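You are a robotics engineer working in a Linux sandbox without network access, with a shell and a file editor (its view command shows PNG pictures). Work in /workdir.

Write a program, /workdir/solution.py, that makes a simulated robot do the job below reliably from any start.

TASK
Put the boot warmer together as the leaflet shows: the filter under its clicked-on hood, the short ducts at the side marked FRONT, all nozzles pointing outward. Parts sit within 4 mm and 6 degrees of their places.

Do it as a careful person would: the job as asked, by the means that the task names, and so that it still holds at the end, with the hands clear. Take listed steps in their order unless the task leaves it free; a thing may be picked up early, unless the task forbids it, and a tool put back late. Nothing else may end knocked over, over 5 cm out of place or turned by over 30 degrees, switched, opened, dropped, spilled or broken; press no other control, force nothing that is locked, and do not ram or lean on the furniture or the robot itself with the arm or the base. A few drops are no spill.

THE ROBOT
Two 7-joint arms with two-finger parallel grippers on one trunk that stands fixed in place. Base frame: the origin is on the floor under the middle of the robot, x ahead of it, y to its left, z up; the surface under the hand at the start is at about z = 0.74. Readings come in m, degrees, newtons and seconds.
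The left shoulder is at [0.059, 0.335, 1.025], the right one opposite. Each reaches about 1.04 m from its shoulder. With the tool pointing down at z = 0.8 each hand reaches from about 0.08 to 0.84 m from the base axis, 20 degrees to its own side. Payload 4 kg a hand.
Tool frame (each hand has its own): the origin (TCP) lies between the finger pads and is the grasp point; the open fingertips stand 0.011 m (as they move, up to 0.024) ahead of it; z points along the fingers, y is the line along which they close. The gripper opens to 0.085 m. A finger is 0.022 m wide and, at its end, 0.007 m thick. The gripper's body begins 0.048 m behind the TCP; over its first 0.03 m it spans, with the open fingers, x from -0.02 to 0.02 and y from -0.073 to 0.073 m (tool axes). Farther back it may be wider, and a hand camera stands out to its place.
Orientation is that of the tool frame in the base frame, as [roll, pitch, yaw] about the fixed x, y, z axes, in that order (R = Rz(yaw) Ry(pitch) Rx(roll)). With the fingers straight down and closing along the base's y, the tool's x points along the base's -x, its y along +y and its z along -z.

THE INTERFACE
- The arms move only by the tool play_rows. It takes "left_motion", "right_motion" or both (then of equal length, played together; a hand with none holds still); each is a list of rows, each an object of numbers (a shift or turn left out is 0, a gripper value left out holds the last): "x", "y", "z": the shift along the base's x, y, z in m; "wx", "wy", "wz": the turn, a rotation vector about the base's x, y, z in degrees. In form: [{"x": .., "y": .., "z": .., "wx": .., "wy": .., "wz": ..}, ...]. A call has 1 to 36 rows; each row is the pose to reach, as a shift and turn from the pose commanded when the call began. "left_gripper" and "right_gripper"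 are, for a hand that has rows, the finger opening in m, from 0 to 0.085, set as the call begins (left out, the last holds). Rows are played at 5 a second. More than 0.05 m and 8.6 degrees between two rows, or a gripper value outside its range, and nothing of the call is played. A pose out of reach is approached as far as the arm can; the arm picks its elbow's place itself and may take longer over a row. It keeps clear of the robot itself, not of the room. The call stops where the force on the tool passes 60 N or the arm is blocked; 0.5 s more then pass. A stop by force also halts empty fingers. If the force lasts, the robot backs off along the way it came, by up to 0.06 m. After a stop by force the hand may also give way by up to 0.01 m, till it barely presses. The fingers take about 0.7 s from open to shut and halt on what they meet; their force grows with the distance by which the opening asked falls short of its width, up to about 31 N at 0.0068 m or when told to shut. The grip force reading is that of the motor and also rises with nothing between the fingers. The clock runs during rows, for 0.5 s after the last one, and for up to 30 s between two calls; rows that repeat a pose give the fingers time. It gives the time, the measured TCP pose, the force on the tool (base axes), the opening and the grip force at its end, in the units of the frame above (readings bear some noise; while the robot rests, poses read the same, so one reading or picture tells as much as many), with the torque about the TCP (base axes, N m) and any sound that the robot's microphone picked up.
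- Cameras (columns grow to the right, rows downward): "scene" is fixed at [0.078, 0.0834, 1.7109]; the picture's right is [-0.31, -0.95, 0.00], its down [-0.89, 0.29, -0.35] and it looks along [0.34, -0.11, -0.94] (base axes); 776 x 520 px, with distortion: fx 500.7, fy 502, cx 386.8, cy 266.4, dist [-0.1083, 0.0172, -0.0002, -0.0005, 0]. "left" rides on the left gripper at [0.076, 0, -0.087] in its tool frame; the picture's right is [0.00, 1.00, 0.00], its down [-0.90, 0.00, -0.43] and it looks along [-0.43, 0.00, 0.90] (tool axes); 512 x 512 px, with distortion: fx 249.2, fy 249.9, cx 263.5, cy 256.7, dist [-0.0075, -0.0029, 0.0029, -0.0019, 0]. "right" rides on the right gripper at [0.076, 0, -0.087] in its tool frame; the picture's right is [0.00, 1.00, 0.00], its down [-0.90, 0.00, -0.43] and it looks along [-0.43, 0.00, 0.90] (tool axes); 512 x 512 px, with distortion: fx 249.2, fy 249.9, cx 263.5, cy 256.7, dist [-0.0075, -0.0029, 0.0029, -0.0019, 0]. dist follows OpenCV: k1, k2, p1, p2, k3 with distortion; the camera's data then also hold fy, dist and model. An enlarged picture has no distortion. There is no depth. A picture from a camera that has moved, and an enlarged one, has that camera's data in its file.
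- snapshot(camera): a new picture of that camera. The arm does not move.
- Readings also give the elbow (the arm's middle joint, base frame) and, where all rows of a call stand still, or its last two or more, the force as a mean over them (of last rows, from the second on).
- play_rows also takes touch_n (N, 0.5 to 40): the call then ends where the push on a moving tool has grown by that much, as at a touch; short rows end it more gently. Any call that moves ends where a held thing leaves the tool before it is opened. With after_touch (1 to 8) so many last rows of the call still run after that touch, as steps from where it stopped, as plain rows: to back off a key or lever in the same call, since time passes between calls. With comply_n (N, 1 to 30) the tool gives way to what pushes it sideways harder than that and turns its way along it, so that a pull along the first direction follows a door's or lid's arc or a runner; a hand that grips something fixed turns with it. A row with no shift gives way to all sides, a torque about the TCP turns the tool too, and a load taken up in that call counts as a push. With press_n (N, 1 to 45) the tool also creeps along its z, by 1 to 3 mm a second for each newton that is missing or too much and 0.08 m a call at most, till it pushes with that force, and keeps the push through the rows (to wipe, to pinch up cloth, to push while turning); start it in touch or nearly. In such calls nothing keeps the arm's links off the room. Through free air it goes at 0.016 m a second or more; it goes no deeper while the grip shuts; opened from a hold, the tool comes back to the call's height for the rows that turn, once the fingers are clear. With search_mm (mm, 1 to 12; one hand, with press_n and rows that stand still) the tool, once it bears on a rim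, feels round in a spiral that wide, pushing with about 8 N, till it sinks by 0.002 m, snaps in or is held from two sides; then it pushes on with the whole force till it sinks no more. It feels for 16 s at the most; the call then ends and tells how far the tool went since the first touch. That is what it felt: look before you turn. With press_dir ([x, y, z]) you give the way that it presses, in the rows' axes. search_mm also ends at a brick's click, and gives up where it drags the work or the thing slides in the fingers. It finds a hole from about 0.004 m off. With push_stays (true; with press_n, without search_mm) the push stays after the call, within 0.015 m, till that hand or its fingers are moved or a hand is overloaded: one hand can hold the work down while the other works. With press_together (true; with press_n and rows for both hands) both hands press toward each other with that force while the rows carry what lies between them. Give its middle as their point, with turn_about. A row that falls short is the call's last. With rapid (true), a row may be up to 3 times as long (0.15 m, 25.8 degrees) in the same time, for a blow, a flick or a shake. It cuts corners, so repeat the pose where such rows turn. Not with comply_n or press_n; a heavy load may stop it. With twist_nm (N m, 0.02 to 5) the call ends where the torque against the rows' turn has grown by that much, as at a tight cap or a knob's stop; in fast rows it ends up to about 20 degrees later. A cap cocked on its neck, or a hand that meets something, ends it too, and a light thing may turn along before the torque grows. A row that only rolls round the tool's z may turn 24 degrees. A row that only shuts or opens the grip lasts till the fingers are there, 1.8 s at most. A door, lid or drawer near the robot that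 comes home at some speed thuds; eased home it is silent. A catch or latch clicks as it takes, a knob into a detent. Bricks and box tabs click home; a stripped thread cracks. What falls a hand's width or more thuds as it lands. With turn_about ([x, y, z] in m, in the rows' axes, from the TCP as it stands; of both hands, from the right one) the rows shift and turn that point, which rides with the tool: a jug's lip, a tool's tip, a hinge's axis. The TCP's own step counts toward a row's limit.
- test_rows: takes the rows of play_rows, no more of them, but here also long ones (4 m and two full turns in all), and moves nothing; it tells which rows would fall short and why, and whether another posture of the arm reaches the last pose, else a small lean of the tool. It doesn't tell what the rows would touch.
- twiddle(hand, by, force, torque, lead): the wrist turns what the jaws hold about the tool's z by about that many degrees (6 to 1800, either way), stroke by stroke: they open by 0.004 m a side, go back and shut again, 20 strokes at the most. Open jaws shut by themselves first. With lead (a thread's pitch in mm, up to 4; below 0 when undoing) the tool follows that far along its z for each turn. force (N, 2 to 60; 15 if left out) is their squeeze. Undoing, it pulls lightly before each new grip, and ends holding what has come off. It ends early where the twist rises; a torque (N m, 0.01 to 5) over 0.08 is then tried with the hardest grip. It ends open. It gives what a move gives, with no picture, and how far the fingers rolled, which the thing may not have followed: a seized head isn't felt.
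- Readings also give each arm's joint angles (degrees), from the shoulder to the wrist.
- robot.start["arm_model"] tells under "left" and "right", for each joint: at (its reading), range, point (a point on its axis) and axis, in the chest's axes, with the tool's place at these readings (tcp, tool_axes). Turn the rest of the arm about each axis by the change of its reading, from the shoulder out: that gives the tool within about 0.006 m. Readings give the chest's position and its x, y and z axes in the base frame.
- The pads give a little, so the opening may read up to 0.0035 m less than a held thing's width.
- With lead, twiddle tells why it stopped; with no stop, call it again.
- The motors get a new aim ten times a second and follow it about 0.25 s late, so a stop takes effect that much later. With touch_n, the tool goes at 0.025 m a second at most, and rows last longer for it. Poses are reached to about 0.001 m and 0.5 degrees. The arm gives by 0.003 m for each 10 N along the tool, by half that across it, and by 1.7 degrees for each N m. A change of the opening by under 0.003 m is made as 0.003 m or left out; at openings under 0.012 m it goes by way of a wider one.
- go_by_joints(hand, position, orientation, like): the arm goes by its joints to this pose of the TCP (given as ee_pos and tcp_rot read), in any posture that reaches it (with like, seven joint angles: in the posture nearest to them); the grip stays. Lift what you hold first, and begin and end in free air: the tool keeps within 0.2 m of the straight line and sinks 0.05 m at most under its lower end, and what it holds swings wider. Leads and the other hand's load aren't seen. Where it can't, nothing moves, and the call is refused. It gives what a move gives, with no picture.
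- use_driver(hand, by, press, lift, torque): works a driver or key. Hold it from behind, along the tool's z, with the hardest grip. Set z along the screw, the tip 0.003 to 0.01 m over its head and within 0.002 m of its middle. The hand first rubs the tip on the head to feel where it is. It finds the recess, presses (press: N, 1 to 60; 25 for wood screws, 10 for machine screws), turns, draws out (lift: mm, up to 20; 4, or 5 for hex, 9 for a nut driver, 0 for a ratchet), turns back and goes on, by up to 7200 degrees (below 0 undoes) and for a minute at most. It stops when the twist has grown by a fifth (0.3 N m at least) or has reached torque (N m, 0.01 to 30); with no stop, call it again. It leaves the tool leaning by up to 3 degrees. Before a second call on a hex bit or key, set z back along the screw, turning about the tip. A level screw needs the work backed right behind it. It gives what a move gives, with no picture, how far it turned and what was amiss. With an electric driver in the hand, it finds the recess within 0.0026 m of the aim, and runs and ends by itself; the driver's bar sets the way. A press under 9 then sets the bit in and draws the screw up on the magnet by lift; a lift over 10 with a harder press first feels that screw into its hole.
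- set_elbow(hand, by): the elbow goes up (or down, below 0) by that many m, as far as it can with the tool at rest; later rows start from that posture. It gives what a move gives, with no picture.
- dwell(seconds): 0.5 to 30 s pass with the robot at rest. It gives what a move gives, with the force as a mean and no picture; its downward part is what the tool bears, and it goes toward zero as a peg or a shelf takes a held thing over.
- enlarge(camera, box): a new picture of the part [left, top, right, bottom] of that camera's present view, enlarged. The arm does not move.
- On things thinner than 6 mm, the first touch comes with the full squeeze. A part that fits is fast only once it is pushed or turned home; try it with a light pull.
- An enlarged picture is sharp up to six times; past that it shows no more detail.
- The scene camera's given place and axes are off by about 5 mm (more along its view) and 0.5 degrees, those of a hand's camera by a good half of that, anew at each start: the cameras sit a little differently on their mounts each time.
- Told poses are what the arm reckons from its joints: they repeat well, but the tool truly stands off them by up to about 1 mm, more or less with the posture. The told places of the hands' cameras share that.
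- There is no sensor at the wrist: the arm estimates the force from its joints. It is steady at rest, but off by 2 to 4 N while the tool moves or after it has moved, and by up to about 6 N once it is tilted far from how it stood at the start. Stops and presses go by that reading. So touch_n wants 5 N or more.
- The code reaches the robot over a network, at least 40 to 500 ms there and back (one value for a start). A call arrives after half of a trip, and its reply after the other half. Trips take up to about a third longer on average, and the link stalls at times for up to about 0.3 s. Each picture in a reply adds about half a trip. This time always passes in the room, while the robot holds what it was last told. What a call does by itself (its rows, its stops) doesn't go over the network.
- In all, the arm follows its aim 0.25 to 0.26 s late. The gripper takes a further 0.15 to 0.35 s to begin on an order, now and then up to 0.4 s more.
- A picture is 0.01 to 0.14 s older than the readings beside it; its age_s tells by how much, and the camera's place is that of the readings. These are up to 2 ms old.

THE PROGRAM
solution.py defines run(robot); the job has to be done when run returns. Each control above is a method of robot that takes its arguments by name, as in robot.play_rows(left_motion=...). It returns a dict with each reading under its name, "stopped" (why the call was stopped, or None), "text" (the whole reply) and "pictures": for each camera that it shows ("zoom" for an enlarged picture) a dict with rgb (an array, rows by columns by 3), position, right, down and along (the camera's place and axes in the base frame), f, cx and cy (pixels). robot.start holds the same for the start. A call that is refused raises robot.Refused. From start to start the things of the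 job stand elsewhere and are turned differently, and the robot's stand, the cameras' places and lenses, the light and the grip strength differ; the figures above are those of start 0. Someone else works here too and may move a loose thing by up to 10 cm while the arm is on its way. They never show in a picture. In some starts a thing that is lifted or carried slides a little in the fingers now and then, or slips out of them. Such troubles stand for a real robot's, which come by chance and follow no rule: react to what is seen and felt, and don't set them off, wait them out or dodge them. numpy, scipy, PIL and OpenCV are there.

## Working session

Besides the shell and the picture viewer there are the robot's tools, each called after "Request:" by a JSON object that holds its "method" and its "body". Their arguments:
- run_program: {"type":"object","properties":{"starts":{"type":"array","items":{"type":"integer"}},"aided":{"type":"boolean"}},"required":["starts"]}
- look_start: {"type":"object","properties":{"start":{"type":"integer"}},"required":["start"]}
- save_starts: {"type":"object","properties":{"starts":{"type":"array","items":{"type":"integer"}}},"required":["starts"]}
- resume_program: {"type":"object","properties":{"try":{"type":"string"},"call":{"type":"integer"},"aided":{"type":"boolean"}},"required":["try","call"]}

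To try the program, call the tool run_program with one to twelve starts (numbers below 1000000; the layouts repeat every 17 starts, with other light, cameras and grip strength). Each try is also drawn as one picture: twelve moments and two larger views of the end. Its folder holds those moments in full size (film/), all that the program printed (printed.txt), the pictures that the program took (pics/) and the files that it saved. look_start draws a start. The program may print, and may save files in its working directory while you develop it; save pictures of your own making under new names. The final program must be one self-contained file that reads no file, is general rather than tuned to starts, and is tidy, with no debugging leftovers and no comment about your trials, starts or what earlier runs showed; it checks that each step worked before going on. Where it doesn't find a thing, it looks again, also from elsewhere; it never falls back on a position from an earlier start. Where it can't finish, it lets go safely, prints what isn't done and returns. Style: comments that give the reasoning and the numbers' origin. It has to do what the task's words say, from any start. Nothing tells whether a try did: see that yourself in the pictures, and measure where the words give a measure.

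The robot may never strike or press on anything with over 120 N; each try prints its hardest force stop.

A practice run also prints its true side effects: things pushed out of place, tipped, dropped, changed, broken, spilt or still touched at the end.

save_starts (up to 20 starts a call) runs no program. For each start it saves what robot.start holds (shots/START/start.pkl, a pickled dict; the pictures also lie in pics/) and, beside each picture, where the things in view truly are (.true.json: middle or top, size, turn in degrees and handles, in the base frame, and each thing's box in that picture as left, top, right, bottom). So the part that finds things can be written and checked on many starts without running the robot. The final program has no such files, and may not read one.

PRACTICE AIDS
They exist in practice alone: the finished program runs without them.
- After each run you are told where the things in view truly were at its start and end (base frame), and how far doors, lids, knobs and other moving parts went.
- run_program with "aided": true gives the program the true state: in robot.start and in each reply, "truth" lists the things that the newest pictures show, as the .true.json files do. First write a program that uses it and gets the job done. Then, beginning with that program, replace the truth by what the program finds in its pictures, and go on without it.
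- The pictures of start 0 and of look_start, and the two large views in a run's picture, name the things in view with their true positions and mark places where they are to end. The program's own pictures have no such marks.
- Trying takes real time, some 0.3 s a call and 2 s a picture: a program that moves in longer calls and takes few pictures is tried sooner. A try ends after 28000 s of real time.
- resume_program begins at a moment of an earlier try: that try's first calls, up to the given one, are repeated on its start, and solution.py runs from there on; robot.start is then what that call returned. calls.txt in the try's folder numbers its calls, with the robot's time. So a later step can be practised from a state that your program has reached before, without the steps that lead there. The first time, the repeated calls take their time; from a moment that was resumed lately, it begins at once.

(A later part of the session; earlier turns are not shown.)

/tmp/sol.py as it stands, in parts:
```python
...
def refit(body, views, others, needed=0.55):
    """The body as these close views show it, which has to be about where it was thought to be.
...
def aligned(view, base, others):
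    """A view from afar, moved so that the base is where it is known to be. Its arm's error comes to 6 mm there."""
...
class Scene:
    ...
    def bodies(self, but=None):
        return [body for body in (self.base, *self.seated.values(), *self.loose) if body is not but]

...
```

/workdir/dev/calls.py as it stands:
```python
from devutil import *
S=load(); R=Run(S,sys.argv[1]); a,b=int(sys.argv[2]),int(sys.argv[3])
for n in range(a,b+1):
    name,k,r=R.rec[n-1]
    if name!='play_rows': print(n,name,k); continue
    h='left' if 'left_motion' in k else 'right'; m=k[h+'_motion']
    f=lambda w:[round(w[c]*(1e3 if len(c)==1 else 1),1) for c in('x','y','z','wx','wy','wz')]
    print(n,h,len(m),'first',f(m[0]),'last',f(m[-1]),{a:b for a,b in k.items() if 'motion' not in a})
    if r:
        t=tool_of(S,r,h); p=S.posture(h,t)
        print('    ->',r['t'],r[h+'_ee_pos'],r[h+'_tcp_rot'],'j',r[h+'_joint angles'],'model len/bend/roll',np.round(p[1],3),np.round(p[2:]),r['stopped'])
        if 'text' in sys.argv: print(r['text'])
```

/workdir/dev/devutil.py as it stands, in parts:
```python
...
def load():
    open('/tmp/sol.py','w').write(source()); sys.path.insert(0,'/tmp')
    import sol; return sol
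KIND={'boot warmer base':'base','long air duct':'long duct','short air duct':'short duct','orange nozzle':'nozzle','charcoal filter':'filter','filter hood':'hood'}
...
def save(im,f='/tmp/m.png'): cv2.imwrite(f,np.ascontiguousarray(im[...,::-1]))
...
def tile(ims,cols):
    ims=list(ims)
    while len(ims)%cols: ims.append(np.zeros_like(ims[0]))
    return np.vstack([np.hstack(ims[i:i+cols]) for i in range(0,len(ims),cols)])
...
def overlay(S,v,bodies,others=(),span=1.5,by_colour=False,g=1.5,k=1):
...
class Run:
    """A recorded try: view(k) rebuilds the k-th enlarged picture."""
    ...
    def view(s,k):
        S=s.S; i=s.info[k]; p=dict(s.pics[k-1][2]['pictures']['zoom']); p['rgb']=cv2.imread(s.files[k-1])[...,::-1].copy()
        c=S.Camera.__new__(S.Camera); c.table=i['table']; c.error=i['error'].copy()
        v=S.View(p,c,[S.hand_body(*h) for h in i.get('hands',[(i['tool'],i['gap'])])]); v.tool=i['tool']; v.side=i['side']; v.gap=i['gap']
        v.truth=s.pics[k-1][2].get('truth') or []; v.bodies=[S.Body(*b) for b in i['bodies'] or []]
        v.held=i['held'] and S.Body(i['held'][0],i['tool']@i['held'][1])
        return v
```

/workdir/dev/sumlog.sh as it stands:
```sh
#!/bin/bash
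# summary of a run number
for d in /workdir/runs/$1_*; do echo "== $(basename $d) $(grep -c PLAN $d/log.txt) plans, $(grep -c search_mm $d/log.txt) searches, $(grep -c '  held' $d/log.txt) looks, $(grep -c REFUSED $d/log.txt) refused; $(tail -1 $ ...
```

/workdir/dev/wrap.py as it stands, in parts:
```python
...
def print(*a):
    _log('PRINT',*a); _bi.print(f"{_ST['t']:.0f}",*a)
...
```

Request:
{"method": "run_program", "body": {"starts": [64,65,66,67,68,69,70,71,72,73,74], "aided": true}}

```text
start 64: the program ran to its end; ended at 773 s after 406 calls; force stops 0; side effects: none; picture: runs/020_start64/film.png
truly, at the start (base frame, m): boot warmer base middle [0.49, -0.009, 0.768], turned -7.0 degrees; long air duct middle [0.474, 0.184, 0.8], turned -38.0 degrees; orange nozzle middle [0.378, 0.138, 0.784], turned -94.0 degrees; long air duct middle [0.484, -0.142, 0.8], turned -58.0 degrees; orange nozzle middle [0.401, -0.186, 0.784], turned -85.0 degrees; short air duct middle [0.547, 0.18, 0.773], turned -70.0 degrees; orange nozzle middle [0.269, 0.144, 0.784], turned -114.0 degrees; short air duct middle [0.496, -0.216, 0.773], turned -90.0 degrees; orange nozzle middle [0.333, -0.279, 0.784], turned -98.0 degrees; charcoal filter middle [0.325, -0.013, 0.765], turned -79.0 degrees; filter hood middle [0.334, -0.111, 0.75], turned -158.0 degrees; silver stud middle [0.309, -0.385, 0.762], turned -90.0 degrees; boot warmer leaflet middle [0.717, -0.074, 0.873], turned -89.0 degrees; red heel stud middle [0.309, -0.43, 0.765], turned -90.0 degrees; short stud block middle [0.309, -0.43, 0.749], turned -90.0 degrees; yellow toe cleat middle [0.309, -0.475, 0.762], turned -90.0 degrees
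truly, at the end (base frame, m): boot warmer base middle [0.49, -0.009, 0.768], turned -7.0 degrees; long air duct middle [0.559, 0.025, 0.84], turned 173.0 degrees; orange nozzle middle [0.56, 0.036, 0.929], turned 173.0 degrees; long air duct middle [0.432, 0.041, 0.84], turned -7.0 degrees; orange nozzle middle [0.547, -0.071, 0.874], turned -7.0 degrees; short air duct middle [0.421, -0.042, 0.813], turned 172.0 degrees; orange nozzle middle [0.433, 0.053, 0.929], turned 173.0 degrees; short air duct middle [0.548, -0.059, 0.813], turned -8.0 degrees; orange nozzle middle [0.42, -0.054, 0.874], turned -8.0 degrees; charcoal filter middle [0.49, -0.008, 0.787], turned -7.0 degrees; filter hood middle [0.49, -0.009, 0.807], turned 173.0 degrees; silver stud middle [0.309, -0.592, 0.762], turned -90.0 degrees; long stud block middle [0.309, -0.66, 0.749], turned -90.0 degrees; yellow toe cleat middle [0.309, -0.475, 0.762], turned -90.0 degrees; red heel stud middle [0.309, -0.43, 0.765], turned -90.0 degrees; short stud block middle [0.309, -0.43, 0.749], turned -90.0 degrees
773 The boot warmer is put together.

start 65: the program ran to its end; ended at 995 s after 482 calls; force stops 0; side effects: none; picture: runs/020_start65/film.png
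truly, at the start (base frame, m): boot warmer base middle [0.596, 0.073, 0.768], turned 134.0 degrees; long air duct middle [0.663, 0.182, 0.8], turned -77.0 degrees; orange nozzle middle [0.448, 0.174, 0.784], turned -76.0 degrees; long air duct middle [0.764, -0.035, 0.8], turned 165.0 degrees; orange nozzle middle [0.693, -0.076, 0.784], turned -147.0 degrees; short air duct middle [0.542, 0.29, 0.773], turned -29.0 degrees; orange nozzle middle [0.343, 0.034, 0.784], turned -27.0 degrees; short air duct middle [0.829, -0.077, 0.773], turned -23.0 degrees; orange nozzle middle [0.557, -0.196, 0.784], turned -83.0 degrees; charcoal filter middle [0.467, -0.111, 0.765], turned -9.0 degrees; filter hood middle [0.468, -0.007, 0.75], turned -61.0 degrees; boot warmer leaflet middle [0.77, 0.29, 0.873], turned -44.0 degrees
truly, at the end (base frame, m): boot warmer base middle [0.596, 0.073, 0.768], turned 134.0 degrees; long air duct middle [0.522, 0.09, 0.84], turned 134.0 degrees; orange nozzle middle [0.513, 0.082, 0.929], turned -46.0 degrees; long air duct middle [0.61, -0.003, 0.84], turned 134.0 degrees; orange nozzle middle [0.679, 0.063, 0.874], turned 133.0 degrees; short air duct middle [0.583, 0.148, 0.813], turned -47.0 degrees; orange nozzle middle [0.591, 0.156, 0.874], turned 133.0 degrees; short air duct middle [0.671, 0.055, 0.813], turned 133.0 degrees; orange nozzle middle [0.602, -0.011, 0.929], turned -46.0 degrees; charcoal filter middle [0.597, 0.073, 0.787], turned 133.0 degrees; filter hood middle [0.596, 0.073, 0.807], turned 133.0 degrees
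995 The boot warmer is put together.

start 66: the program ran to its end; ended at 785 s after 390 calls; force stops 0; side effects: none; picture: runs/020_start66/film.png
truly, at the start (base frame, m): boot warmer base middle [0.493, 0.019, 0.768], turned -98.0 degrees; long air duct middle [0.546, 0.18, 0.8], turned -55.0 degrees; orange nozzle middle [0.397, 0.165, 0.784], turned -88.0 degrees; long air duct middle [0.526, -0.155, 0.8], turned 153.0 degrees; orange nozzle middle [0.331, -0.163, 0.784], turned -35.0 degrees; short air duct middle [0.447, 0.224, 0.773], turned -110.0 degrees; orange nozzle middle [0.276, 0.239, 0.784], turned 40.0 degrees; short air duct middle [0.449, -0.29, 0.773], turned 152.0 degrees; orange nozzle middle [0.316, -0.26, 0.784], turned -101.0 degrees; charcoal filter middle [0.346, 0.079, 0.765], turned 122.0 degrees; filter hood middle [0.34, 0.007, 0.75], turned 106.0 degrees; boot warmer leaflet middle [0.718, 0.047, 0.873], turned -84.0 degrees; silver stud middle [0.309, -0.385, 0.762], turned -90.0 degrees
truly, at the end (base frame, m): boot warmer base middle [0.493, 0.019, 0.768], turned -98.0 degrees; long air duct middle [0.543, 0.077, 0.84], turned -98.0 degrees; orange nozzle middle [0.431, -0.038, 0.874], turned -98.0 degrees; long air duct middle [0.526, -0.05, 0.84], turned 82.0 degrees; orange nozzle middle [0.537, -0.051, 0.929], turned 82.0 degrees; short air duct middle [0.46, 0.088, 0.813], turned -98.0 degrees; orange nozzle middle [0.448, 0.09, 0.874], turned -98.0 degrees; short air duct middle [0.442, -0.039, 0.813], turned -98.0 degrees; orange nozzle middle [0.554, 0.075, 0.929], turned 82.0 degrees; charcoal filter middle [0.493, 0.019, 0.787], turned -98.0 degrees; filter hood middle [0.493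, 0.019, 0.807], turned -98.0 degrees; silver stud middle [0.309, -0.592, 0.762], turned -90.0 degrees; long stud block middle [0.309, -0.66, 0.749], turned -90.0 degrees; yellow toe cleat middle [0.309, -0.475, 0.762], turned -90.0 degrees; red heel stud middle [0.309, -0.43, 0.765], turned -90.0 degrees; short stud block middle [0.309, -0.43, 0.749], turned -90.0 degrees
784 The boot warmer is put together.

start 67: the program ran to its end; ended at 1113 s after 488 calls; force stops 0; side effects: none; picture: runs/020_start67/film.png
truly, at the start (base frame, m): boot warmer base middle [0.557, 0.121, 0.768], turned -85.0 degrees; long air duct middle [0.59, 0.276, 0.8], turned 164.0 degrees; orange nozzle middle [0.378, 0.263, 0.784], turned -64.0 degrees; long air duct middle [0.527, -0.049, 0.8], turned -69.0 degrees; orange nozzle middle [0.435, -0.072, 0.784], turned -93.0 degrees; short air duct middle [0.526, 0.353, 0.773], turned -81.0 degrees; orange nozzle middle [0.372, 0.342, 0.784], turned -67.0 degrees; short air duct middle [0.617, -0.026, 0.773], turned -110.0 degrees; orange nozzle middle [0.338, -0.085, 0.784], turned -118.0 degrees; charcoal filter middle [0.398, 0.189, 0.765], turned -90.0 degrees; filter hood middle [0.315, 0.113, 0.75], turned 13.0 degrees; boot warmer leaflet middle [0.781, 0.024, 0.873], turned -94.0 degrees; silver stud middle [0.359, -0.285, 0.762], turned -90.0 degrees; red heel stud middle [0.359, -0.33, 0.765], turned -90.0 degrees; short stud block middle [0.359, -0.33, 0.749], turned -90.0 degrees; yellow toe cleat middle [0.359, -0.375, 0.762], turned -90.0 degrees
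truly, at the end (base frame, m): boot warmer base middle [0.557, 0.121, 0.768], turned -85.0 degrees; long air duct middle [0.605, 0.061, 0.84], turned -85.0 degrees; orange nozzle middle [0.51, 0.053, 0.874], turned -86.0 degrees; long air duct middle [0.594, 0.189, 0.84], turned 94.0 degrees; orange nozzle middle [0.616, 0.062, 0.929], turned 94.0 degrees; short air duct middle [0.521, 0.054, 0.813], turned -85.0 degrees; orange nozzle middle [0.606, 0.19, 0.929], turned 94.0 degrees; short air duct middle [0.51, 0.181, 0.813], turned 95.0 degrees; orange nozzle middle [0.499, 0.18, 0.874], turned -85.0 degrees; charcoal filter middle [0.558, 0.122, 0.787], turned -85.0 degrees; filter hood middle [0.557, 0.121, 0.807], turned 95.0 degrees; silver stud middle [0.359, -0.493, 0.762], turned -90.0 degrees; long stud block middle [0.359, -0.56, 0.749], turned -90.0 degrees; black riser middle [0.429, -0.77, 0.761], turned -86.0 degrees; yellow toe cleat middle [0.359, -0.375, 0.762], turned -90.0 degrees; dark side brush middle [0.549, -0.805, 0.756], turned -90.0 degrees
668 Looking again: cannot see how the nozzle sits in the fingers.
1112 The boot warmer is put together.

start 68: the program ran to its end; ended at 739 s after 389 calls; force stops 0; side effects: none; picture: runs/020_start68/film.png
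truly, at the start (base frame, m): boot warmer base middle [0.524, 0.057, 0.768], turned -173.0 degrees; long air duct middle [0.55, 0.181, 0.8], turned -88.0 degrees; orange nozzle middle [0.441, 0.187, 0.784], turned -84.0 degrees; long air duct middle [0.518, -0.12, 0.8], turned -124.0 degrees; orange nozzle middle [0.456, -0.111, 0.784], turned -176.0 degrees; short air duct middle [0.56, 0.283, 0.773], turned -102.0 degrees; orange nozzle middle [0.34, 0.197, 0.784], turned -67.0 degrees; short air duct middle [0.61, -0.128, 0.773], turned -94.0 degrees; orange nozzle middle [0.403, -0.194, 0.784], turned -104.0 degrees; charcoal filter middle [0.354, 0.127, 0.765], turned -59.0 degrees; filter hood middle [0.365, -0.034, 0.75], turned -158.0 degrees; silver stud middle [0.359, -0.335, 0.762], turned -90.0 degrees; red heel stud middle [0.359, -0.38, 0.765], turned -90.0 degrees; short stud block middle [0.359, -0.38, 0.749], turned -90.0 degrees; yellow toe cleat middle [0.359, -0.425, 0.762], turned -90.0 degrees
truly, at the end (base frame, m): boot warmer base middle [0.524, 0.057, 0.768], turned -173.0 degrees; long air duct middle [0.465, 0.008, 0.84], turned -173.0 degrees; orange nozzle middle [0.454, 0.103, 0.874], turned -173.0 degrees; long air duct middle [0.592, 0.023, 0.84], turned -173.0 degrees; orange nozzle middle [0.581, 0.118, 0.874], turned -173.0 degrees; short air duct middle [0.455, 0.091, 0.813], turned -173.0 degrees; orange nozzle middle [0.594, 0.012, 0.929], turned 7.0 degrees; short air duct middle [0.583, 0.106, 0.813], turned 7.0 degrees; orange nozzle middle [0.467, -0.004, 0.929], turned 7.0 degrees; charcoal filter middle [0.524, 0.057, 0.787], turned 7.0 degrees; filter hood middle [0.524, 0.057, 0.807], turned -173.0 degrees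; silver stud middle [0.359, -0.542, 0.762], turned -90.0 degrees; long stud block middle [0.359, -0.61, 0.749], turned -90.0 degrees; yellow toe cleat middle [0.359, -0.425, 0.762], turned -90.0 degrees; red heel stud middle [0.359, -0.38, 0.765], turned -90.0 degrees; black riser middle [0.429, -0.82, 0.761], turned -86.0 degrees
739 The boot warmer is put together.

start 69: the program ran to its end; ended at 799 s after 390 calls; force stops 0; side effects: none; picture: runs/020_start69/film.png
truly, at the start (base frame, m): boot warmer base middle [0.467, 0.01, 0.768], turned -88.0 degrees; long air duct middle [0.516, 0.168, 0.8], turned -109.0 degrees; orange nozzle middle [0.407, 0.157, 0.784], turned -111.0 degrees; long air duct middle [0.58, -0.148, 0.8], turned 96.0 degrees; orange nozzle middle [0.485, -0.162, 0.784], turned -72.0 degrees; short air duct middle [0.403, 0.233, 0.773], turned -87.0 degrees; orange nozzle middle [0.305, 0.202, 0.784], turned -58.0 degrees; short air duct middle [0.537, -0.283, 0.773], turned -73.0 degrees; orange nozzle middle [0.382, -0.262, 0.784], turned -114.0 degrees; charcoal filter middle [0.285, 0.09, 0.765], turned 158.0 degrees; filter hood middle [0.279, -0.038, 0.75], turned -42.0 degrees; boot warmer leaflet middle [0.746, -0.08, 0.873], turned -87.0 degrees; silver stud middle [0.309, -0.385, 0.762], turned -90.0 degrees; red heel stud middle [0.309, -0.43, 0.765], turned -90.0 degrees; short stud block middle [0.309, -0.43, 0.749], turned -90.0 degrees; yellow toe cleat middle [0.309, -0.475, 0.762], turned -90.0 degrees
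truly, at the end (base frame, m): boot warmer base middle [0.467, 0.01, 0.768], turned -88.0 degrees; long air duct middle [0.507, 0.075, 0.84], turned -89.0 degrees; orange nozzle middle [0.411, 0.072, 0.874], turned -89.0 degrees; long air duct middle [0.51, -0.053, 0.84], turned 91.0 degrees; orange nozzle middle [0.415, -0.055, 0.874], turned -88.0 degrees; short air duct middle [0.423, 0.072, 0.813], turned -89.0 degrees; orange nozzle middle [0.519, 0.075, 0.929], turned 92.0 degrees; short air duct middle [0.427, -0.055, 0.813], turned -88.0 degrees; orange nozzle middle [0.522, -0.053, 0.929], turned 91.0 degrees; charcoal filter middle [0.467, 0.009, 0.787], turned -88.0 degrees; filter hood middle [0.467, 0.01, 0.807], turned 91.0 degrees; silver stud middle [0.309, -0.593, 0.762], turned -90.0 degrees; long stud block middle [0.309, -0.66, 0.749], turned -90.0 degrees; yellow toe cleat middle [0.309, -0.475, 0.762], turned -90.0 degrees; red heel stud middle [0.309, -0.43, 0.765], turned -90.0 degrees; short stud block middle [0.309, -0.43, 0.749], turned -90.0 degrees
798 The boot warmer is put together.

start 70: the program ran to its end; ended at 798 s after 373 calls; force stops 0; side effects: none; picture: runs/020_start70/film.png
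truly, at the start (base frame, m): boot warmer base middle [0.528, 0.06, 0.768], turned -99.0 degrees; long air duct middle [0.617, 0.21, 0.8], turned -116.0 degrees; orange nozzle middle [0.532, 0.23, 0.784], turned -99.0 degrees; long air duct middle [0.628, -0.099, 0.8], turned -110.0 degrees; orange nozzle middle [0.475, -0.092, 0.784], turned -86.0 degrees; short air duct middle [0.599, 0.31, 0.773], turned -116.0 degrees; orange nozzle middle [0.443, 0.238, 0.784], turned -78.0 degrees; short air duct middle [0.535, -0.157, 0.773], turned -53.0 degrees; orange nozzle middle [0.441, -0.228, 0.784], turned 110.0 degrees; charcoal filter middle [0.392, 0.115, 0.765], turned 131.0 degrees; filter hood middle [0.379, 0.005, 0.75], turned 18.0 degrees; silver stud middle [0.359, -0.335, 0.762], turned -90.0 degrees; boot warmer leaflet middle [0.787, 0.105, 0.873], turned -95.0 degrees; red heel stud middle [0.359, -0.38, 0.765], turned -90.0 degrees; short stud block middle [0.359, -0.38, 0.749], turned -90.0 degrees; yellow toe cleat middle [0.359, -0.425, 0.762], turned -90.0 degrees
truly, at the end (base frame, m): boot warmer base middle [0.528, 0.06, 0.768], turned -99.0 degrees; long air duct middle [0.58, 0.117, 0.84], turned -99.0 degrees; orange nozzle middle [0.591, 0.115, 0.929], turned 81.0 degrees; long air duct middle [0.56, -0.01, 0.84], turned -99.0 degrees; orange nozzle middle [0.572, -0.012, 0.929], turned 81.0 degrees; short air duct middle [0.496, 0.129, 0.813], turned -98.0 degrees; orange nozzle middle [0.466, 0.004, 0.874], turned -99.0 degrees; short air duct middle [0.477, 0.003, 0.813], turned 81.0 degrees; orange nozzle middle [0.485, 0.131, 0.874], turned -98.0 degrees; charcoal filter middle [0.529, 0.06, 0.787], turned -99.0 degrees; filter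 hood middle [0.528, 0.06, 0.807], turned 82.0 degrees; silver stud middle [0.359, -0.542, 0.762], turned -90.0 degrees; long stud block middle [0.359, -0.61, 0.749], turned -90.0 degrees; yellow toe cleat middle [0.359, -0.425, 0.762], turned -90.0 degrees; red heel stud middle [0.359, -0.38, 0.765], turned -90.0 degrees; black riser middle [0.429, -0.82, 0.761], turned -86.0 degrees
797 The boot warmer is put together.

start 71: the program ran to its end; ended at 837 s after 394 calls; force stops 0; side effects: none; picture: runs/020_start71/film.png
truly, at the start (base frame, m): boot warmer base middle [0.555, 0.026, 0.768], turned -96.0 degrees; long air duct middle [0.569, 0.202, 0.8], turned -112.0 degrees; orange nozzle middle [0.361, 0.198, 0.784], turned 119.0 degrees; long air duct middle [0.534, -0.133, 0.8], turned -115.0 degrees; orange nozzle middle [0.412, -0.133, 0.784], turned -91.0 degrees; short air duct middle [0.676, 0.286, 0.773], turned -10.0 degrees; orange nozzle middle [0.482, 0.286, 0.784], turned -88.0 degrees; short air duct middle [0.656, -0.138, 0.773], turned -83.0 degrees; orange nozzle middle [0.449, -0.232, 0.784], turned -69.0 degrees; charcoal filter middle [0.418, 0.121, 0.765], turned 43.0 degrees; filter hood middle [0.33, 0.015, 0.75], turned -76.0 degrees; silver stud middle [0.359, -0.335, 0.762], turned -90.0 degrees; boot warmer leaflet middle [0.795, -0.027, 0.873], turned -89.0 degrees; red heel stud middle [0.359, -0.38, 0.765], turned -90.0 degrees; short stud block middle [0.359, -0.38, 0.749], turned -90.0 degrees; yellow toe cleat middle [0.359, -0.425, 0.762], turned -90.0 degrees
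truly, at the end (base frame, m): boot warmer base middle [0.555, 0.026, 0.768], turned -96.0 degrees; long air duct middle [0.604, 0.085, 0.84], turned -96.0 degrees; orange nozzle middle [0.508, 0.095, 0.874], turned -96.0 degrees; long air duct middle [0.59, -0.042, 0.84], turned -96.0 degrees; orange nozzle middle [0.495, -0.032, 0.874], turned -96.0 degrees; short air duct middle [0.52, 0.094, 0.813], turned 84.0 degrees; orange nozzle middle [0.615, 0.084, 0.929], turned 84.0 degrees; short air duct middle [0.506, -0.033, 0.813], turned -96.0 degrees; orange nozzle middle [0.601, -0.043, 0.929], turned 84.0 degrees; charcoal filter middle [0.555, 0.026, 0.787], turned 84.0 degrees; filter hood middle [0.555, 0.026, 0.807], turned 84.0 degrees; silver stud middle [0.359, -0.542, 0.762], turned -90.0 degrees; long stud block middle [0.359, -0.61, 0.749], turned -90.0 degrees; yellow toe cleat middle [0.359, -0.425, 0.762], turned -90.0 degrees; red heel stud middle [0.359, -0.38, 0.765], turned -90.0 degrees; black riser middle [0.429, -0.82, 0.761], turned -86.0 degrees
836 The boot warmer is put together.

start 72: the program ran to its end; ended at 979 s after 474 calls; force stops 0; side effects: none; picture: runs/020_start72/film.png
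truly, at the start (base frame, m): boot warmer base middle [0.548, -0.091, 0.768], turned 95.0 degrees; long air duct middle [0.575, 0.07, 0.8], turned -53.0 degrees; orange nozzle middle [0.45, 0.089, 0.784], turned 92.0 degrees; long air duct middle [0.603, -0.253, 0.8], turned -124.0 degrees; orange nozzle middle [0.422, -0.284, 0.784], turned 84.0 degrees; short air duct middle [0.541, 0.141, 0.773], turned -66.0 degrees; orange nozzle middle [0.332, 0.08, 0.784], turned -60.0 degrees; short air duct middle [0.589, -0.357, 0.773], turned 140.0 degrees; orange nozzle middle [0.318, -0.286, 0.784], turned -64.0 degrees; charcoal filter middle [0.353, 0.001, 0.765], turned -77.0 degrees; filter hood middle [0.385, -0.108, 0.75], turned -124.0 degrees; silver stud middle [0.359, -0.485, 0.762], turned -90.0 degrees; red heel stud middle [0.359, -0.53, 0.765], turned -90.0 degrees; short stud block middle [0.359, -0.53, 0.749], turned -90.0 degrees; yellow toe cleat middle [0.359, -0.575, 0.762], turned -90.0 degrees
truly, at the end (base frame, m): boot warmer base middle [0.548, -0.091, 0.768], turned 95.0 degrees; long air duct middle [0.501, -0.031, 0.84], turned -85.0 degrees; orange nozzle middle [0.501, -0.16, 0.929], turned -84.0 degrees; long air duct middle [0.513, -0.159, 0.84], turned 95.0 degrees; orange nozzle middle [0.596, -0.023, 0.874], turned 95.0 degrees; short air duct middle [0.597, -0.151, 0.813], turned -85.0 degrees; orange nozzle middle [0.489, -0.033, 0.929], turned -85.0 degrees; short air duct middle [0.584, -0.023, 0.813], turned 96.0 degrees; orange nozzle middle [0.608, -0.15, 0.874], turned 95.0 degrees; charcoal filter middle [0.549, -0.091, 0.787], turned -85.0 degrees; filter hood middle [0.548, -0.091, 0.807], turned -85.0 degrees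; yellow toe cleat middle [0.359, -0.575, 0.762], turned -90.0 degrees; red heel stud middle [0.359, -0.53, 0.765], turned -90.0 degrees; silver stud middle [0.359, -0.692, 0.762], turned -90.0 degrees; silver stud middle [0.359, -0.485, 0.762], turned -90.0 degrees; short stud block middle [0.359, -0.53, 0.749], turned -90.0 degrees
245 Looking again: the long duct slipped out of the fingers.
978 The boot warmer is put together.

start 73: the program ran to its end; ended at 904 s after 431 calls; force stops 0; side effects: none; picture: runs/020_start73/film.png
truly, at the start (base frame, m): boot warmer base middle [0.64, 0.091, 0.768], turned -44.0 degrees; long air duct middle [0.595, 0.26, 0.8], turned -25.0 degrees; orange nozzle middle [0.404, 0.039, 0.784], turned -55.0 degrees; long air duct middle [0.806, -0.019, 0.8], turned -89.0 degrees; orange nozzle middle [0.648, -0.146, 0.784], turned -34.0 degrees; short air duct middle [0.421, 0.189, 0.773], turned -66.0 degrees; orange nozzle middle [0.344, 0.138, 0.784], turned -15.0 degrees; short air duct middle [0.87, -0.094, 0.773], turned 141.0 degrees; orange nozzle middle [0.743, -0.194, 0.784], turned -36.0 degrees; charcoal filter middle [0.496, -0.062, 0.765], turned 98.0 degrees; filter hood middle [0.55, -0.137, 0.75], turned -4.0 degrees; silver stud middle [0.774, -0.337, 0.762], turned -45.0 degrees; red heel stud middle [0.805, -0.368, 0.765], turned -45.0 degrees; short stud block middle [0.805, -0.368, 0.749], turned -45.0 degrees
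truly, at the end (base frame, m): boot warmer base middle [0.64, 0.091, 0.768], turned -44.0 degrees; long air duct middle [0.716, 0.077, 0.84], turned -44.0 degrees; orange nozzle middle [0.631, 0.174, 0.929], turned 136.0 degrees; long air duct middle [0.623, 0.165, 0.84], turned -44.0 degrees; orange nozzle middle [0.65, 0.008, 0.874], turned -44.0 degrees; short air duct middle [0.658, 0.016, 0.813], turned -44.0 degrees; orange nozzle middle [0.724, 0.085, 0.929], turned 136.0 degrees; short air duct middle [0.565, 0.105, 0.813], turned 136.0 degrees; orange nozzle middle [0.557, 0.096, 0.874], turned -44.0 degrees; charcoal filter middle [0.64, 0.09, 0.787], turned 136.0 degrees; filter hood middle [0.64, 0.091, 0.807], turned -44.0 degrees
902 The boot warmer is put together.

start 74: the program ran to its end; ended at 833 s after 409 calls; force stops 0; side effects: none; picture: runs/020_start74/film.png
truly, at the start (base frame, m): boot warmer base middle [0.519, -0.109, 0.768], turned -86.0 degrees; long air duct middle [0.478, 0.042, 0.8], turned -130.0 degrees; orange nozzle middle [0.38, -0.007, 0.784], turned -113.0 degrees; long air duct middle [0.541, -0.26, 0.8], turned -71.0 degrees; orange nozzle middle [0.421, -0.27, 0.784], turned -77.0 degrees; short air duct middle [0.445, 0.145, 0.773], turned -21.0 degrees; orange nozzle middle [0.348, 0.13, 0.784], turned -113.0 degrees; short air duct middle [0.553, -0.385, 0.773], turned -159.0 degrees; orange nozzle middle [0.323, -0.305, 0.784], turned -121.0 degrees; charcoal filter middle [0.276, 0.047, 0.765], turned -95.0 degrees; filter hood middle [0.258, -0.117, 0.75], turned -71.0 degrees; silver stud middle [0.309, -0.485, 0.762], turned -90.0 degrees; red heel stud middle [0.309,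 -0.53, 0.765], turned -90.0 degrees; short stud block middle [0.309, -0.53, 0.749], turned -90.0 degrees; yellow toe cleat middle [0.309, -0.575, 0.762], turned -90.0 degrees; boot warmer leaflet middle [0.74, -0.167, 0.873], turned -94.0 degrees
truly, at the end (base frame, m): boot warmer base middle [0.519, -0.109, 0.768], turned -86.0 degrees; long air duct middle [0.557, -0.042, 0.84], turned 94.0 degrees; orange nozzle middle [0.578, -0.169, 0.929], turned 93.0 degrees; long air duct middle [0.566, -0.17, 0.84], turned -86.0 degrees; orange nozzle middle [0.568, -0.041, 0.929], turned 94.0 degrees; short air duct middle [0.473, -0.048, 0.813], turned -86.0 degrees; orange nozzle middle [0.47, -0.176, 0.874], turned -87.0 degrees; short air duct middle [0.482, -0.176, 0.813], turned 94.0 degrees; orange nozzle middle [0.461, -0.049, 0.874], turned -86.0 degrees; charcoal filter middle [0.519, -0.108, 0.787], turned 94.0 degrees; filter hood middle [0.519, -0.109, 0.807], turned 94.0 degrees; yellow toe cleat middle [0.309, -0.575, 0.762], turned -90.0 degrees; red heel stud middle [0.309, -0.53, 0.765], turned -90.0 degrees; silver stud middle [0.309, -0.692, 0.762], turned -90.0 degrees; silver stud middle [0.309, -0.485, 0.762], turned -90.0 degrees; short stud block middle [0.309, -0.53, 0.749], turned -90.0 degrees
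832 The boot warmer is put together.
```

```bash
cd /workdir/dev; ./sumlog.sh 020; grep -h "lift True" ../runs/020_*/log.txt; grep -B8 -A3 "cannot see" ../runs/020_start67/log.txt | cut -c1-170;  grep "  held" ../runs/020_*/log.txt | python3 -c "
import sys,re
for l in sys.stdin:
    v=[eval(x) for x in re.findall(r'\[[-0-9., ]+\]',l)]
    if max(map(abs,v[0]))>3 or max(map(abs,v[-1]))>2.5: print(l.strip()[17:200])
"
```

```text
== 020_start64 10 plans, 0 searches, 11 looks, 0 refused; [ 772.8 c406 p112] END real 1021
== 020_start65 13 plans, 0 searches, 12 looks, 0 refused; [ 994.6 c482 p124] END real 1093
== 020_start66 10 plans, 0 searches, 10 looks, 0 refused; [ 784.3 c390 p108] END real 938
== 020_start67 12 plans, 1 searches, 11 looks, 0 refused; [1111.8 c488 p134] END real 1205
[ 668.3 c308 p84] PRINT Looking again: cannot see how the nozzle sits in the fingers.
== 020_start68 10 plans, 0 searches, 10 looks, 0 refused; [ 738.9 c389 p108] END real 880
== 020_start69 10 plans, 0 searches, 11 looks, 0 refused; [ 797.8 c390 p111] END real 932
== 020_start70 10 plans, 0 searches, 10 looks, 0 refused; [ 796.8 c373 p108] END real 901
== 020_start71 10 plans, 0 searches, 11 looks, 0 refused; [ 835.6 c394 p111] END real 974
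== 020_start72 12 plans, 0 searches, 12 looks, 0 refused; [ 977.8 c474 p129] END real 1064
[ 245.0 c128 p39] PRINT Looking again: the long duct slipped out of the fingers.
== 020_start73 11 plans, 0 searches, 12 looks, 0 refused; [ 902.5 c431 p118] END real 1034
== 020_start74 11 plans, 0 searches, 10 looks, 0 refused; [ 832.1 c409 p110] END real 964
[ 280.5 c135 p39]   lift True [0.55, 0.91, 0.89, 0.63, 0.54, 0.46, 0.39]
[ 316.1 c157 p42]   lift True [0.64, 0.86, 0.86, 0.7, 0.58, 0.58, 0.48]
[ 606.1 c280 p76]   feel 6.3 F [1.1, 0.0, 0.1]
[ 609.7 c284 p78]   seated? nozzle 0.92 ([0.3, 0.5, -0.7], 0.7) vs truth [1.0, 0.5, -0.3] yaw 0.2 lean 0.1/0
[ 609.7 c284 p78] PLAN place 7 nozzle direct left w 32.6 tilt 0 0 from [339.0, -85.0, 784.0] lean 0 to [607.0, 190.0, 929.0] lean 0 real 811
[ 644.6 c294 p80]   refit nozzle [0.9, 0.3, -0.0] 0.3 [0.95, 0.92, 0.95] vs truth [1.8, 0.4, -0.2] yaw -0.4 lean 0.0/0
[ 652.6 c297 p80]   feel -0.1 F [0.3, 0.1, -0.5]
[ 658.9 c301 p80]   gap 32.5
[ 660.9 c303 p81]   lift False [0.12, 0.19, 0.26, 0.49, 0.52, 0.87, 0.87]
[ 668.3 c307 p83]   refit base [-0.7, 0.4, 0.0] 0.1 [0.8, 0.82, 0.82] vs truth [1.1, 0.8, 1.9] yaw -0.3 lean 0.0/0
[ 668.3 c308 p84] PRINT Looking again: cannot see how the nozzle sits in the fingers.
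[ 736.5 c330 p91]   feel 52.3 F [1.2, 0.1, 0.4]
[ 817.9 c360 p99] SCENE 6 views; base [558.0, 121.2, 770.0] -85.1 seated [0, 1, 2, 3, 4, 5, 6] [-0.0, 0.89, 0.81, 0.78, 0.76, 0.75, 0.84, -0.07, -0.08, -0.06] loose no[38
[ 817.9 c360 p99] PLAN place 7 nozzle direct left w 32.6 tilt 0 0 from [373.0, 342.0, 784.0] lean 0 to [606.0, 189.0, 929.0] lean 0 real 1014
64/log.txt:[ 572.3 c302 p83]   held [0.0, 0.2, 4.6] turn [0.2, 2.7, 0.1] n 10 0.82 0.82 0.88 vs truth [-0.5, -0.1, -0.7] yaw -0.4 lean 3.0/3
65/log.txt:[ 151.2 c69 p26]   held [-0.7, -0.4, 5.9] turn [-0.1, -0.4, 0.0] n 10 0.92 0.89 0.88 vs truth [-0.3, 0.1, -0.5] yaw 0.5 lean 0.4/1
65/log.txt:[ 488.6 c252 p67]   held [-0.4, -0.1, 4.9] turn [0.0, -0.5, 0.1] n 10 0.93 0.78 0.92 vs truth [0.5, 0.6, 0.3] yaw -0.6 lean 0.6/1
67/log.txt:[ 294.9 c138 p42]   held [0.8, 0.6, 4.7] turn [-0.2, -0.2, 0.3] n 10 0.84 0.89 0.88 vs truth [0.1, 0.8, 0.6] yaw -0.6 lean 0.2/0
72/log.txt:[ 820.6 c396 p108]   held [0.1, 0.3, 3.7] turn [0.1, 0.1, -0.1] n 10 0.97 0.9 0.75 vs truth [-0.3, -0.6, -1.2] yaw 0.2 lean 0.1/2
```

```bash
cd /workdir/dev && cat > t48.py <<'E'
from devutil import *
S=load(); name,k=sys.argv[1].split(':'); k=int(k); R=Run(S,name); own=R.view(k-1); side=R.view(k); b=own.held
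side=S.aligned(side,own.bodies[0],own.bodies[1:]+[b]); O=own.bodies
t=min([t for t in own.truth+side.truth if KIND.get(t['name'])==b.kind],key=lambda t:np.linalg.norm(b.centre-t['centre']))
print(t,(b.centre-t['centre']).round(4),own.gap)
save(tile([cv2.resize(overlay(S,v,[b],O),(600,600)) for v in (own,side)],2))
E
python3 t48.py 020_start67:84; python3 calls.py 020_start67 308 332 | cut -c1-130; grep -B5 -A2 search_mm ../runs/020_start67/log.txt | cut -c1-170
```

```text
{'name': 'orange nozzle', 'centre': [0.583, 0.187, 0.936], 'size': [0.033, 0.068, 0.088], 'yaw': 95.0, 'tilt': 18, 'foot_top_z': [0.884, 0.989]} [0.0233 0.0024 0.0363] 0.0325
308 enlarge {'camera': 'right', 'box': [117, 3, 371, 257]}
309 go_by_joints {'hand': 'right', 'position': [0.4, -0.6, 1.11], 'like': [-62.62941196117369, 18.738593584929102, -36.50108151670
310 right 3 first [0.0, -0.1, -0.4, 0.1, 0.0, -0.1] last [0.0, -0.1, -0.4, 0.1, 0.0, -0.1] {}
    -> 679.0 [0.4, -0.5998, 1.1092] [179.9, 0.1, 0.2] j [-60.1, 19.5, -32.3, 74.3, 10.4, 89.1, 29.3] model len/bend/roll 0.584 [[-
311 left 20 first [0.0, 0.0, 33.7, 0.0, 0.0, 0.0] last [-209.6, -236.8, 67.4, -0.0, -0.1, 125.0] {}
    -> 684.0 [0.386, -0.0486, 1.059] [179.6, 0.0, -50.5] j [28.6, 30.8, -37.0, 68.7, 17.6, 85.9, -12.3] model len/bend/roll 0.61 [
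312 left 7 first [-6.3, -6.9, 0.0, 0.1, -0.1, 3.8] last [-37.3, -41.6, 0.1, 0.3, -0.3, 22.4] {}
    -> 686.2 [0.3489, -0.0896, 1.0593] [-179.8, 0.0, -28.1] j [38.6, 31.2, -31.2, 66.4, 15.7, 86.6, -38.9] model len/bend/roll 0.6
313 enlarge {'camera': 'left', 'box': [0, 0, 512, 512]}
314 left 18 first [0.0, 0.0, 0.0, 0.0, 0.0, 0.0] last [33.5, 199.9, -0.2, -0.1, 0.2, -91.9] {}
    -> 691.1 [0.3819, 0.1097, 1.0587] [179.8, 0.3, -119.7] j [-6.4, 19.5, -56.2, 89.7, 16.6, 79.9, 68.4] model len/bend/roll 0.523
315 enlarge {'camera': 'left', 'box': [0, 0, 512, 512]}
316 left 20 first [0.0, 0.0, 0.5, 0.0, 0.0, 0.0] last [8.8, 15.0, 0.4, -0.1, -0.3, 134.8] {}
    -> 696.5 [0.3909, 0.1249, 1.0595] [-179.7, 0.0, 14.8] j [8.3, 13.8, -30.0, 90.3, 7.2, 78.1, -53.9] model len/bend/roll 0.523 [
317 left 10 first [0.1, 0.3, -0.2, -0.2, -0.0, 3.9] last [2.7, 4.8, -0.4, -0.2, -0.2, 45.2] {}
    -> 699.3 [0.3932, 0.1299, 1.0589] [-179.9, -0.1, 60.0] j [13.5, 12.7, -22.0, 90.8, 5.0, 77.6, -96.0] model len/bend/roll 0.522
318 enlarge {'camera': 'left', 'box': [0, 0, 512, 512]}
319 left 14 first [0.0, 0.0, 0.2, 0.0, 0.0, 0.0] last [10.0, -69.9, 0.2, -0.1, 0.0, -60.0] {}
    -> 703.4 [0.4035, 0.0598, 1.0589] [179.8, -0.1, 0.2] j [15.5, 20.7, -32.7, 82.1, 11.1, 80.2, -48.6] model len/bend/roll 0.558 
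320 enlarge {'camera': 'left', 'box': [0, 0, 512, 512]}
321 left 18 first [0.0, 0.0, 0.2, 0.0, 0.0, 0.0] last [-63.5, -42.9, 0.2, 0.2, -0.1, -90.2] {}
    -> 708.4 [0.3399, 0.0168, 1.0595] [-179.9, 0.1, -90.0] j [10.4, 24.5, -57.0, 84.5, 20.6, 82.2, 22.1] model len/bend/roll 0.546
322 enlarge {'camera': 'left', 'box': [0, 0, 512, 512]}
323 left 18 first [0.0, 0.0, 0.0, 0.0, 0.0, 0.0] last [67.3, -16.8, -0.4, -0.2, 0.0, 90.0] {}
    -> 713.4 [0.4074, -0.0, 1.0595] [179.9, -0.2, -0.1] j [24.0, 26.7, -32.3, 73.5, 14.1, 83.5, -54.9] model len/bend/roll 0.592 [
324 enlarge {'camera': 'left', 'box': [0, 0, 512, 512]}
325 left 14 first [0.0, 0.0, 0.0, 0.0, 0.0, 0.0] last [-9.8, 69.7, -0.4, -0.0, 0.2, 60.1] {}
    -> 717.6 [0.3974, 0.0699, 1.0587] [179.9, 0.1, 59.8] j [23.9, 17.3, -18.7, 84.5, 5.5, 78.9, -102.6] model len/bend/roll 0.55 [
326 enlarge {'camera': 'left', 'box': [0, 0, 512, 512]}
327 left 20 first [0.0, 0.0, -3.0, 0.0, 0.0, 0.0] last [0.0, 0.0, -59.5, 0.0, 0.0, 0.0] {'touch_n': 8}
    -> 722.9 [0.3982, 0.0701, 0.9992] [179.9, 0.0, 59.8] j [24.3, 19.7, -18.0, 92.5, 6.4, 68.6, -103.4] model len/bend/roll 0.515 
328 left 20 first [-0.8, -0.2, -2.9, -0.1, 0.1, -0.0] last [-0.8, -0.2, -59.4, -0.1, 0.1, -0.0] {'touch_n': 8}
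    -> 727.6 [0.3967, 0.0693, 0.9399] [179.9, 0.0, 59.8] j [23.9, 23.5, -18.9, 99.1, 8.7, 58.7, -105.7] model len/bend/roll 0.484 
329 left 20 first [0.7, 0.6, -3.1, -0.1, 0.1, -0.0] last [0.7, 0.6, -59.6, -0.1, 0.1, -0.0] {'touch_n': 8}
    -> 732.5 [0.3974, 0.07, 0.8798] [179.9, 0.1, 59.8] j [25.4, 28.4, -17.0, 104.4, 10.7, 48.6, -107.3] model len/bend/roll 0.46 [
330 left 20 first [0.0, -0.1, -2.5, 0.0, 0.0, 0.0] last [0.0, -0.1, -59.0, 0.0, 0.0, 0.0] {'touch_n': 8}
    -> 736.5 [0.3975, 0.0692, 0.8404] [-179.8, 0.3, 59.8] j [26.5, 32.5, -15.5, 106.6, 11.7, 42.7, -108.1] model len/bend/roll 0.4
331 left 1 first [0.0, 0.0, 0.0, 0.0, 0.0, 0.0] last [0.0, 0.0, 0.0, 0.0, 0.0, 0.0] {'left_gripper': 0.0445}
    -> 737.7 [0.3974, 0.0701, 0.8404] [-179.8, 0.3, 59.8] j [26.4, 32.4, -15.5, 106.7, 11.6, 42.6, -108.0] model len/bend/roll 0.4
332 left 7 first [0.1, 0.0, 14.0, 0.0, 0.0, 0.0] last [0.4, 0.2, 70.0, 0.0, 0.0, 0.0] {}
    -> 739.9 [0.3979, 0.0701, 0.9107] [-179.8, 0.3, 59.8] j [25.2, 25.8, -16.8, 101.6, 8.5, 54.1, -105.2] model len/bend/roll 0.47
[1005.6 c442 p121]   held [-0.9, -0.2, -0.3] turn [0.1, 0.2, 0.1] n 20 0.89 0.83 0.82 vs truth [1.1, 0.8, -1.2] yaw -0.1 lean 0.3/1
[1015.5 c446 p121]   feel 20.5 F [0.6, -0.4, 0.3]
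[1016.9 c449 p123]   refit base [-0.4, -0.2, 0.0] 0.0 [0.74, 0.73, 0.78] vs truth [3.2, 0.1, 2.0] yaw -0.4 lean 0.0/0
[1016.9 c450 p124]   held [0.5, 0.2, 0.2] turn [0.1, -0.0, 0.0] n 20 0.9 0.86 0.89 vs truth [0.6, 0.2, -1.1] yaw -0.5 lean 0.1/1
[1026.7 c454 p124]   feel 20.4 F [-0.3, 0.4, 1.9]
[1033.9 c455 p124]    play {'press_n': 10, 'press_dir': [0, 0, -1], 'search_mm': 3} z [497.0, 178.3, 901.8] F [-0.3, 0.8, 0.5] stopped in row 4 (left hand): it sank and b
[1037.5 c459 p126]   seated? nozzle 0.69 ([-1.8, -0.3, -1.9], 0.2) vs truth [1.4, 0.6, -0.2] yaw 0.1 lean 0.0/0
[1111.8 c488 p134] SCENE 6 views; base [558.0, 121.1, 770.0] -85.1 seated [0, 1, 2, 3, 4, 5, 6, 7, 8, 9] [-0.0, 0.82, 0.76, 0.78, 0.71, 0.74, 0.85, 0.89, 0.86, 0.87] loos
```

View /tmp/m.png

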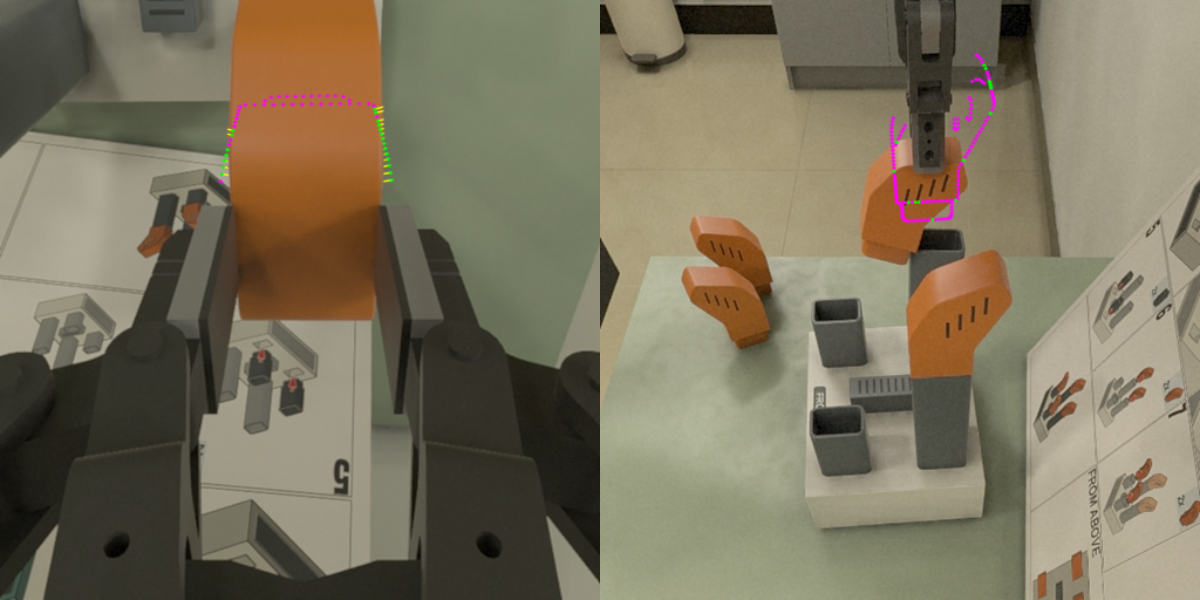

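```bash
cd /workdir/dev && grep "refit base\|CAL" ../runs/020_start67/log.txt | cut -c1-140; cat > t49.py <<'E'
from devutil import *
S=load(); name,k=sys.argv[1].split(':'); k=int(k); R=Run(S,name); V=[R.view(k-1),R.view(k)]; B=V[1].bodies
O=B[1:]+[V[1].held]
f=S.refit(B[0],V,O); print((f.centre-B[0].centre)*1e3)
save(tile([overlay(S,v,[f],O,k=1.6) for v in V],2))
E
python3 t49.py 020_start67:120
```

```text
[  83.0 c42 p18] CAL [[1.04, -0.04, 2.98, -0.31, -0.39, 0.52], [2.14, 0.53, -4.93, -0.02, -0.06, -0.28]] [0.73, 0.64]
[ 165.6 c67 p25]   refit base [-0.1, 0.7, -0.0] 0.2 [0.9, 0.9, 0.9] vs truth [0.6, 0.7, 1.9] yaw -0.4 lean 0.0/0
[ 227.0 c100 p33]   refit base [0.2, 0.2, -0.0] 0.0 [0.89, 0.9, 0.89] vs truth [0.8, 0.9, 1.9] yaw -0.4 lean 0.0/0
[ 294.9 c137 p41]   refit base [0.6, -0.2, -0.0] 0.0 [0.88, 0.89, 0.87] vs truth [1.4, 0.7, 1.9] yaw -0.4 lean 0.0/0
[ 393.4 c180 p51]   refit base [-0.8, 0.3, -0.0] 0.1 [0.91, 0.89, 0.9] vs truth [0.6, 1.0, 1.9] yaw -0.3 lean 0.0/0
[ 455.2 c210 p59]   refit base [0.4, -0.6, -0.0] 0.1 [0.92, 0.91, 0.92] vs truth [1.0, 0.3, 1.9] yaw -0.3 lean 0.0/0
[ 521.5 c242 p67]   refit base [-0.5, 0.6, 0.0] 0.1 [0.83, 0.83, 0.84] vs truth [0.5, 1.0, 1.9] yaw -0.3 lean 0.0/0
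[ 595.4 c275 p75]   refit base [1.3, -0.6, 0.0] 0.1 [0.92, 0.92, 0.93] vs truth [1.8, 0.4, 1.9] yaw -0.4 lean 0.0/0
[ 668.3 c307 p83]   refit base [-0.7, 0.4, 0.0] 0.1 [0.8, 0.82, 0.82] vs truth [1.1, 0.8, 1.9] yaw -0.3 lean 0.0/0
[ 869.3 c382 p104]   refit base [0.2, 0.8, 0.0] 0.2 [0.93, 0.96, 0.95] vs truth [1.1, 0.9, 2.0] yaw -0.3 lean 0.0/0
[ 932.8 c409 p112]   refit base [0.1, -0.9, -0.0] 0.0 [0.86, 0.88, 0.87] vs truth [1.2, 0.0, 2.0] yaw -0.3 lean 0.0/0
[1005.6 c441 p120]   refit base [2.4, 0.3, 0.0] 0.1 [0.76, 0.78, 0.78] vs truth [3.6, 0.3, 2.0] yaw -0.4 lean 0.0/0
[1016.9 c449 p123]   refit base [-0.4, -0.2, 0.0] 0.0 [0.74, 0.73, 0.78] vs truth [3.2, 0.1, 2.0] yaw -0.4 lean 0.0/0
[2.39951210e+00 2.98752741e-01 5.16966128e-04]
```

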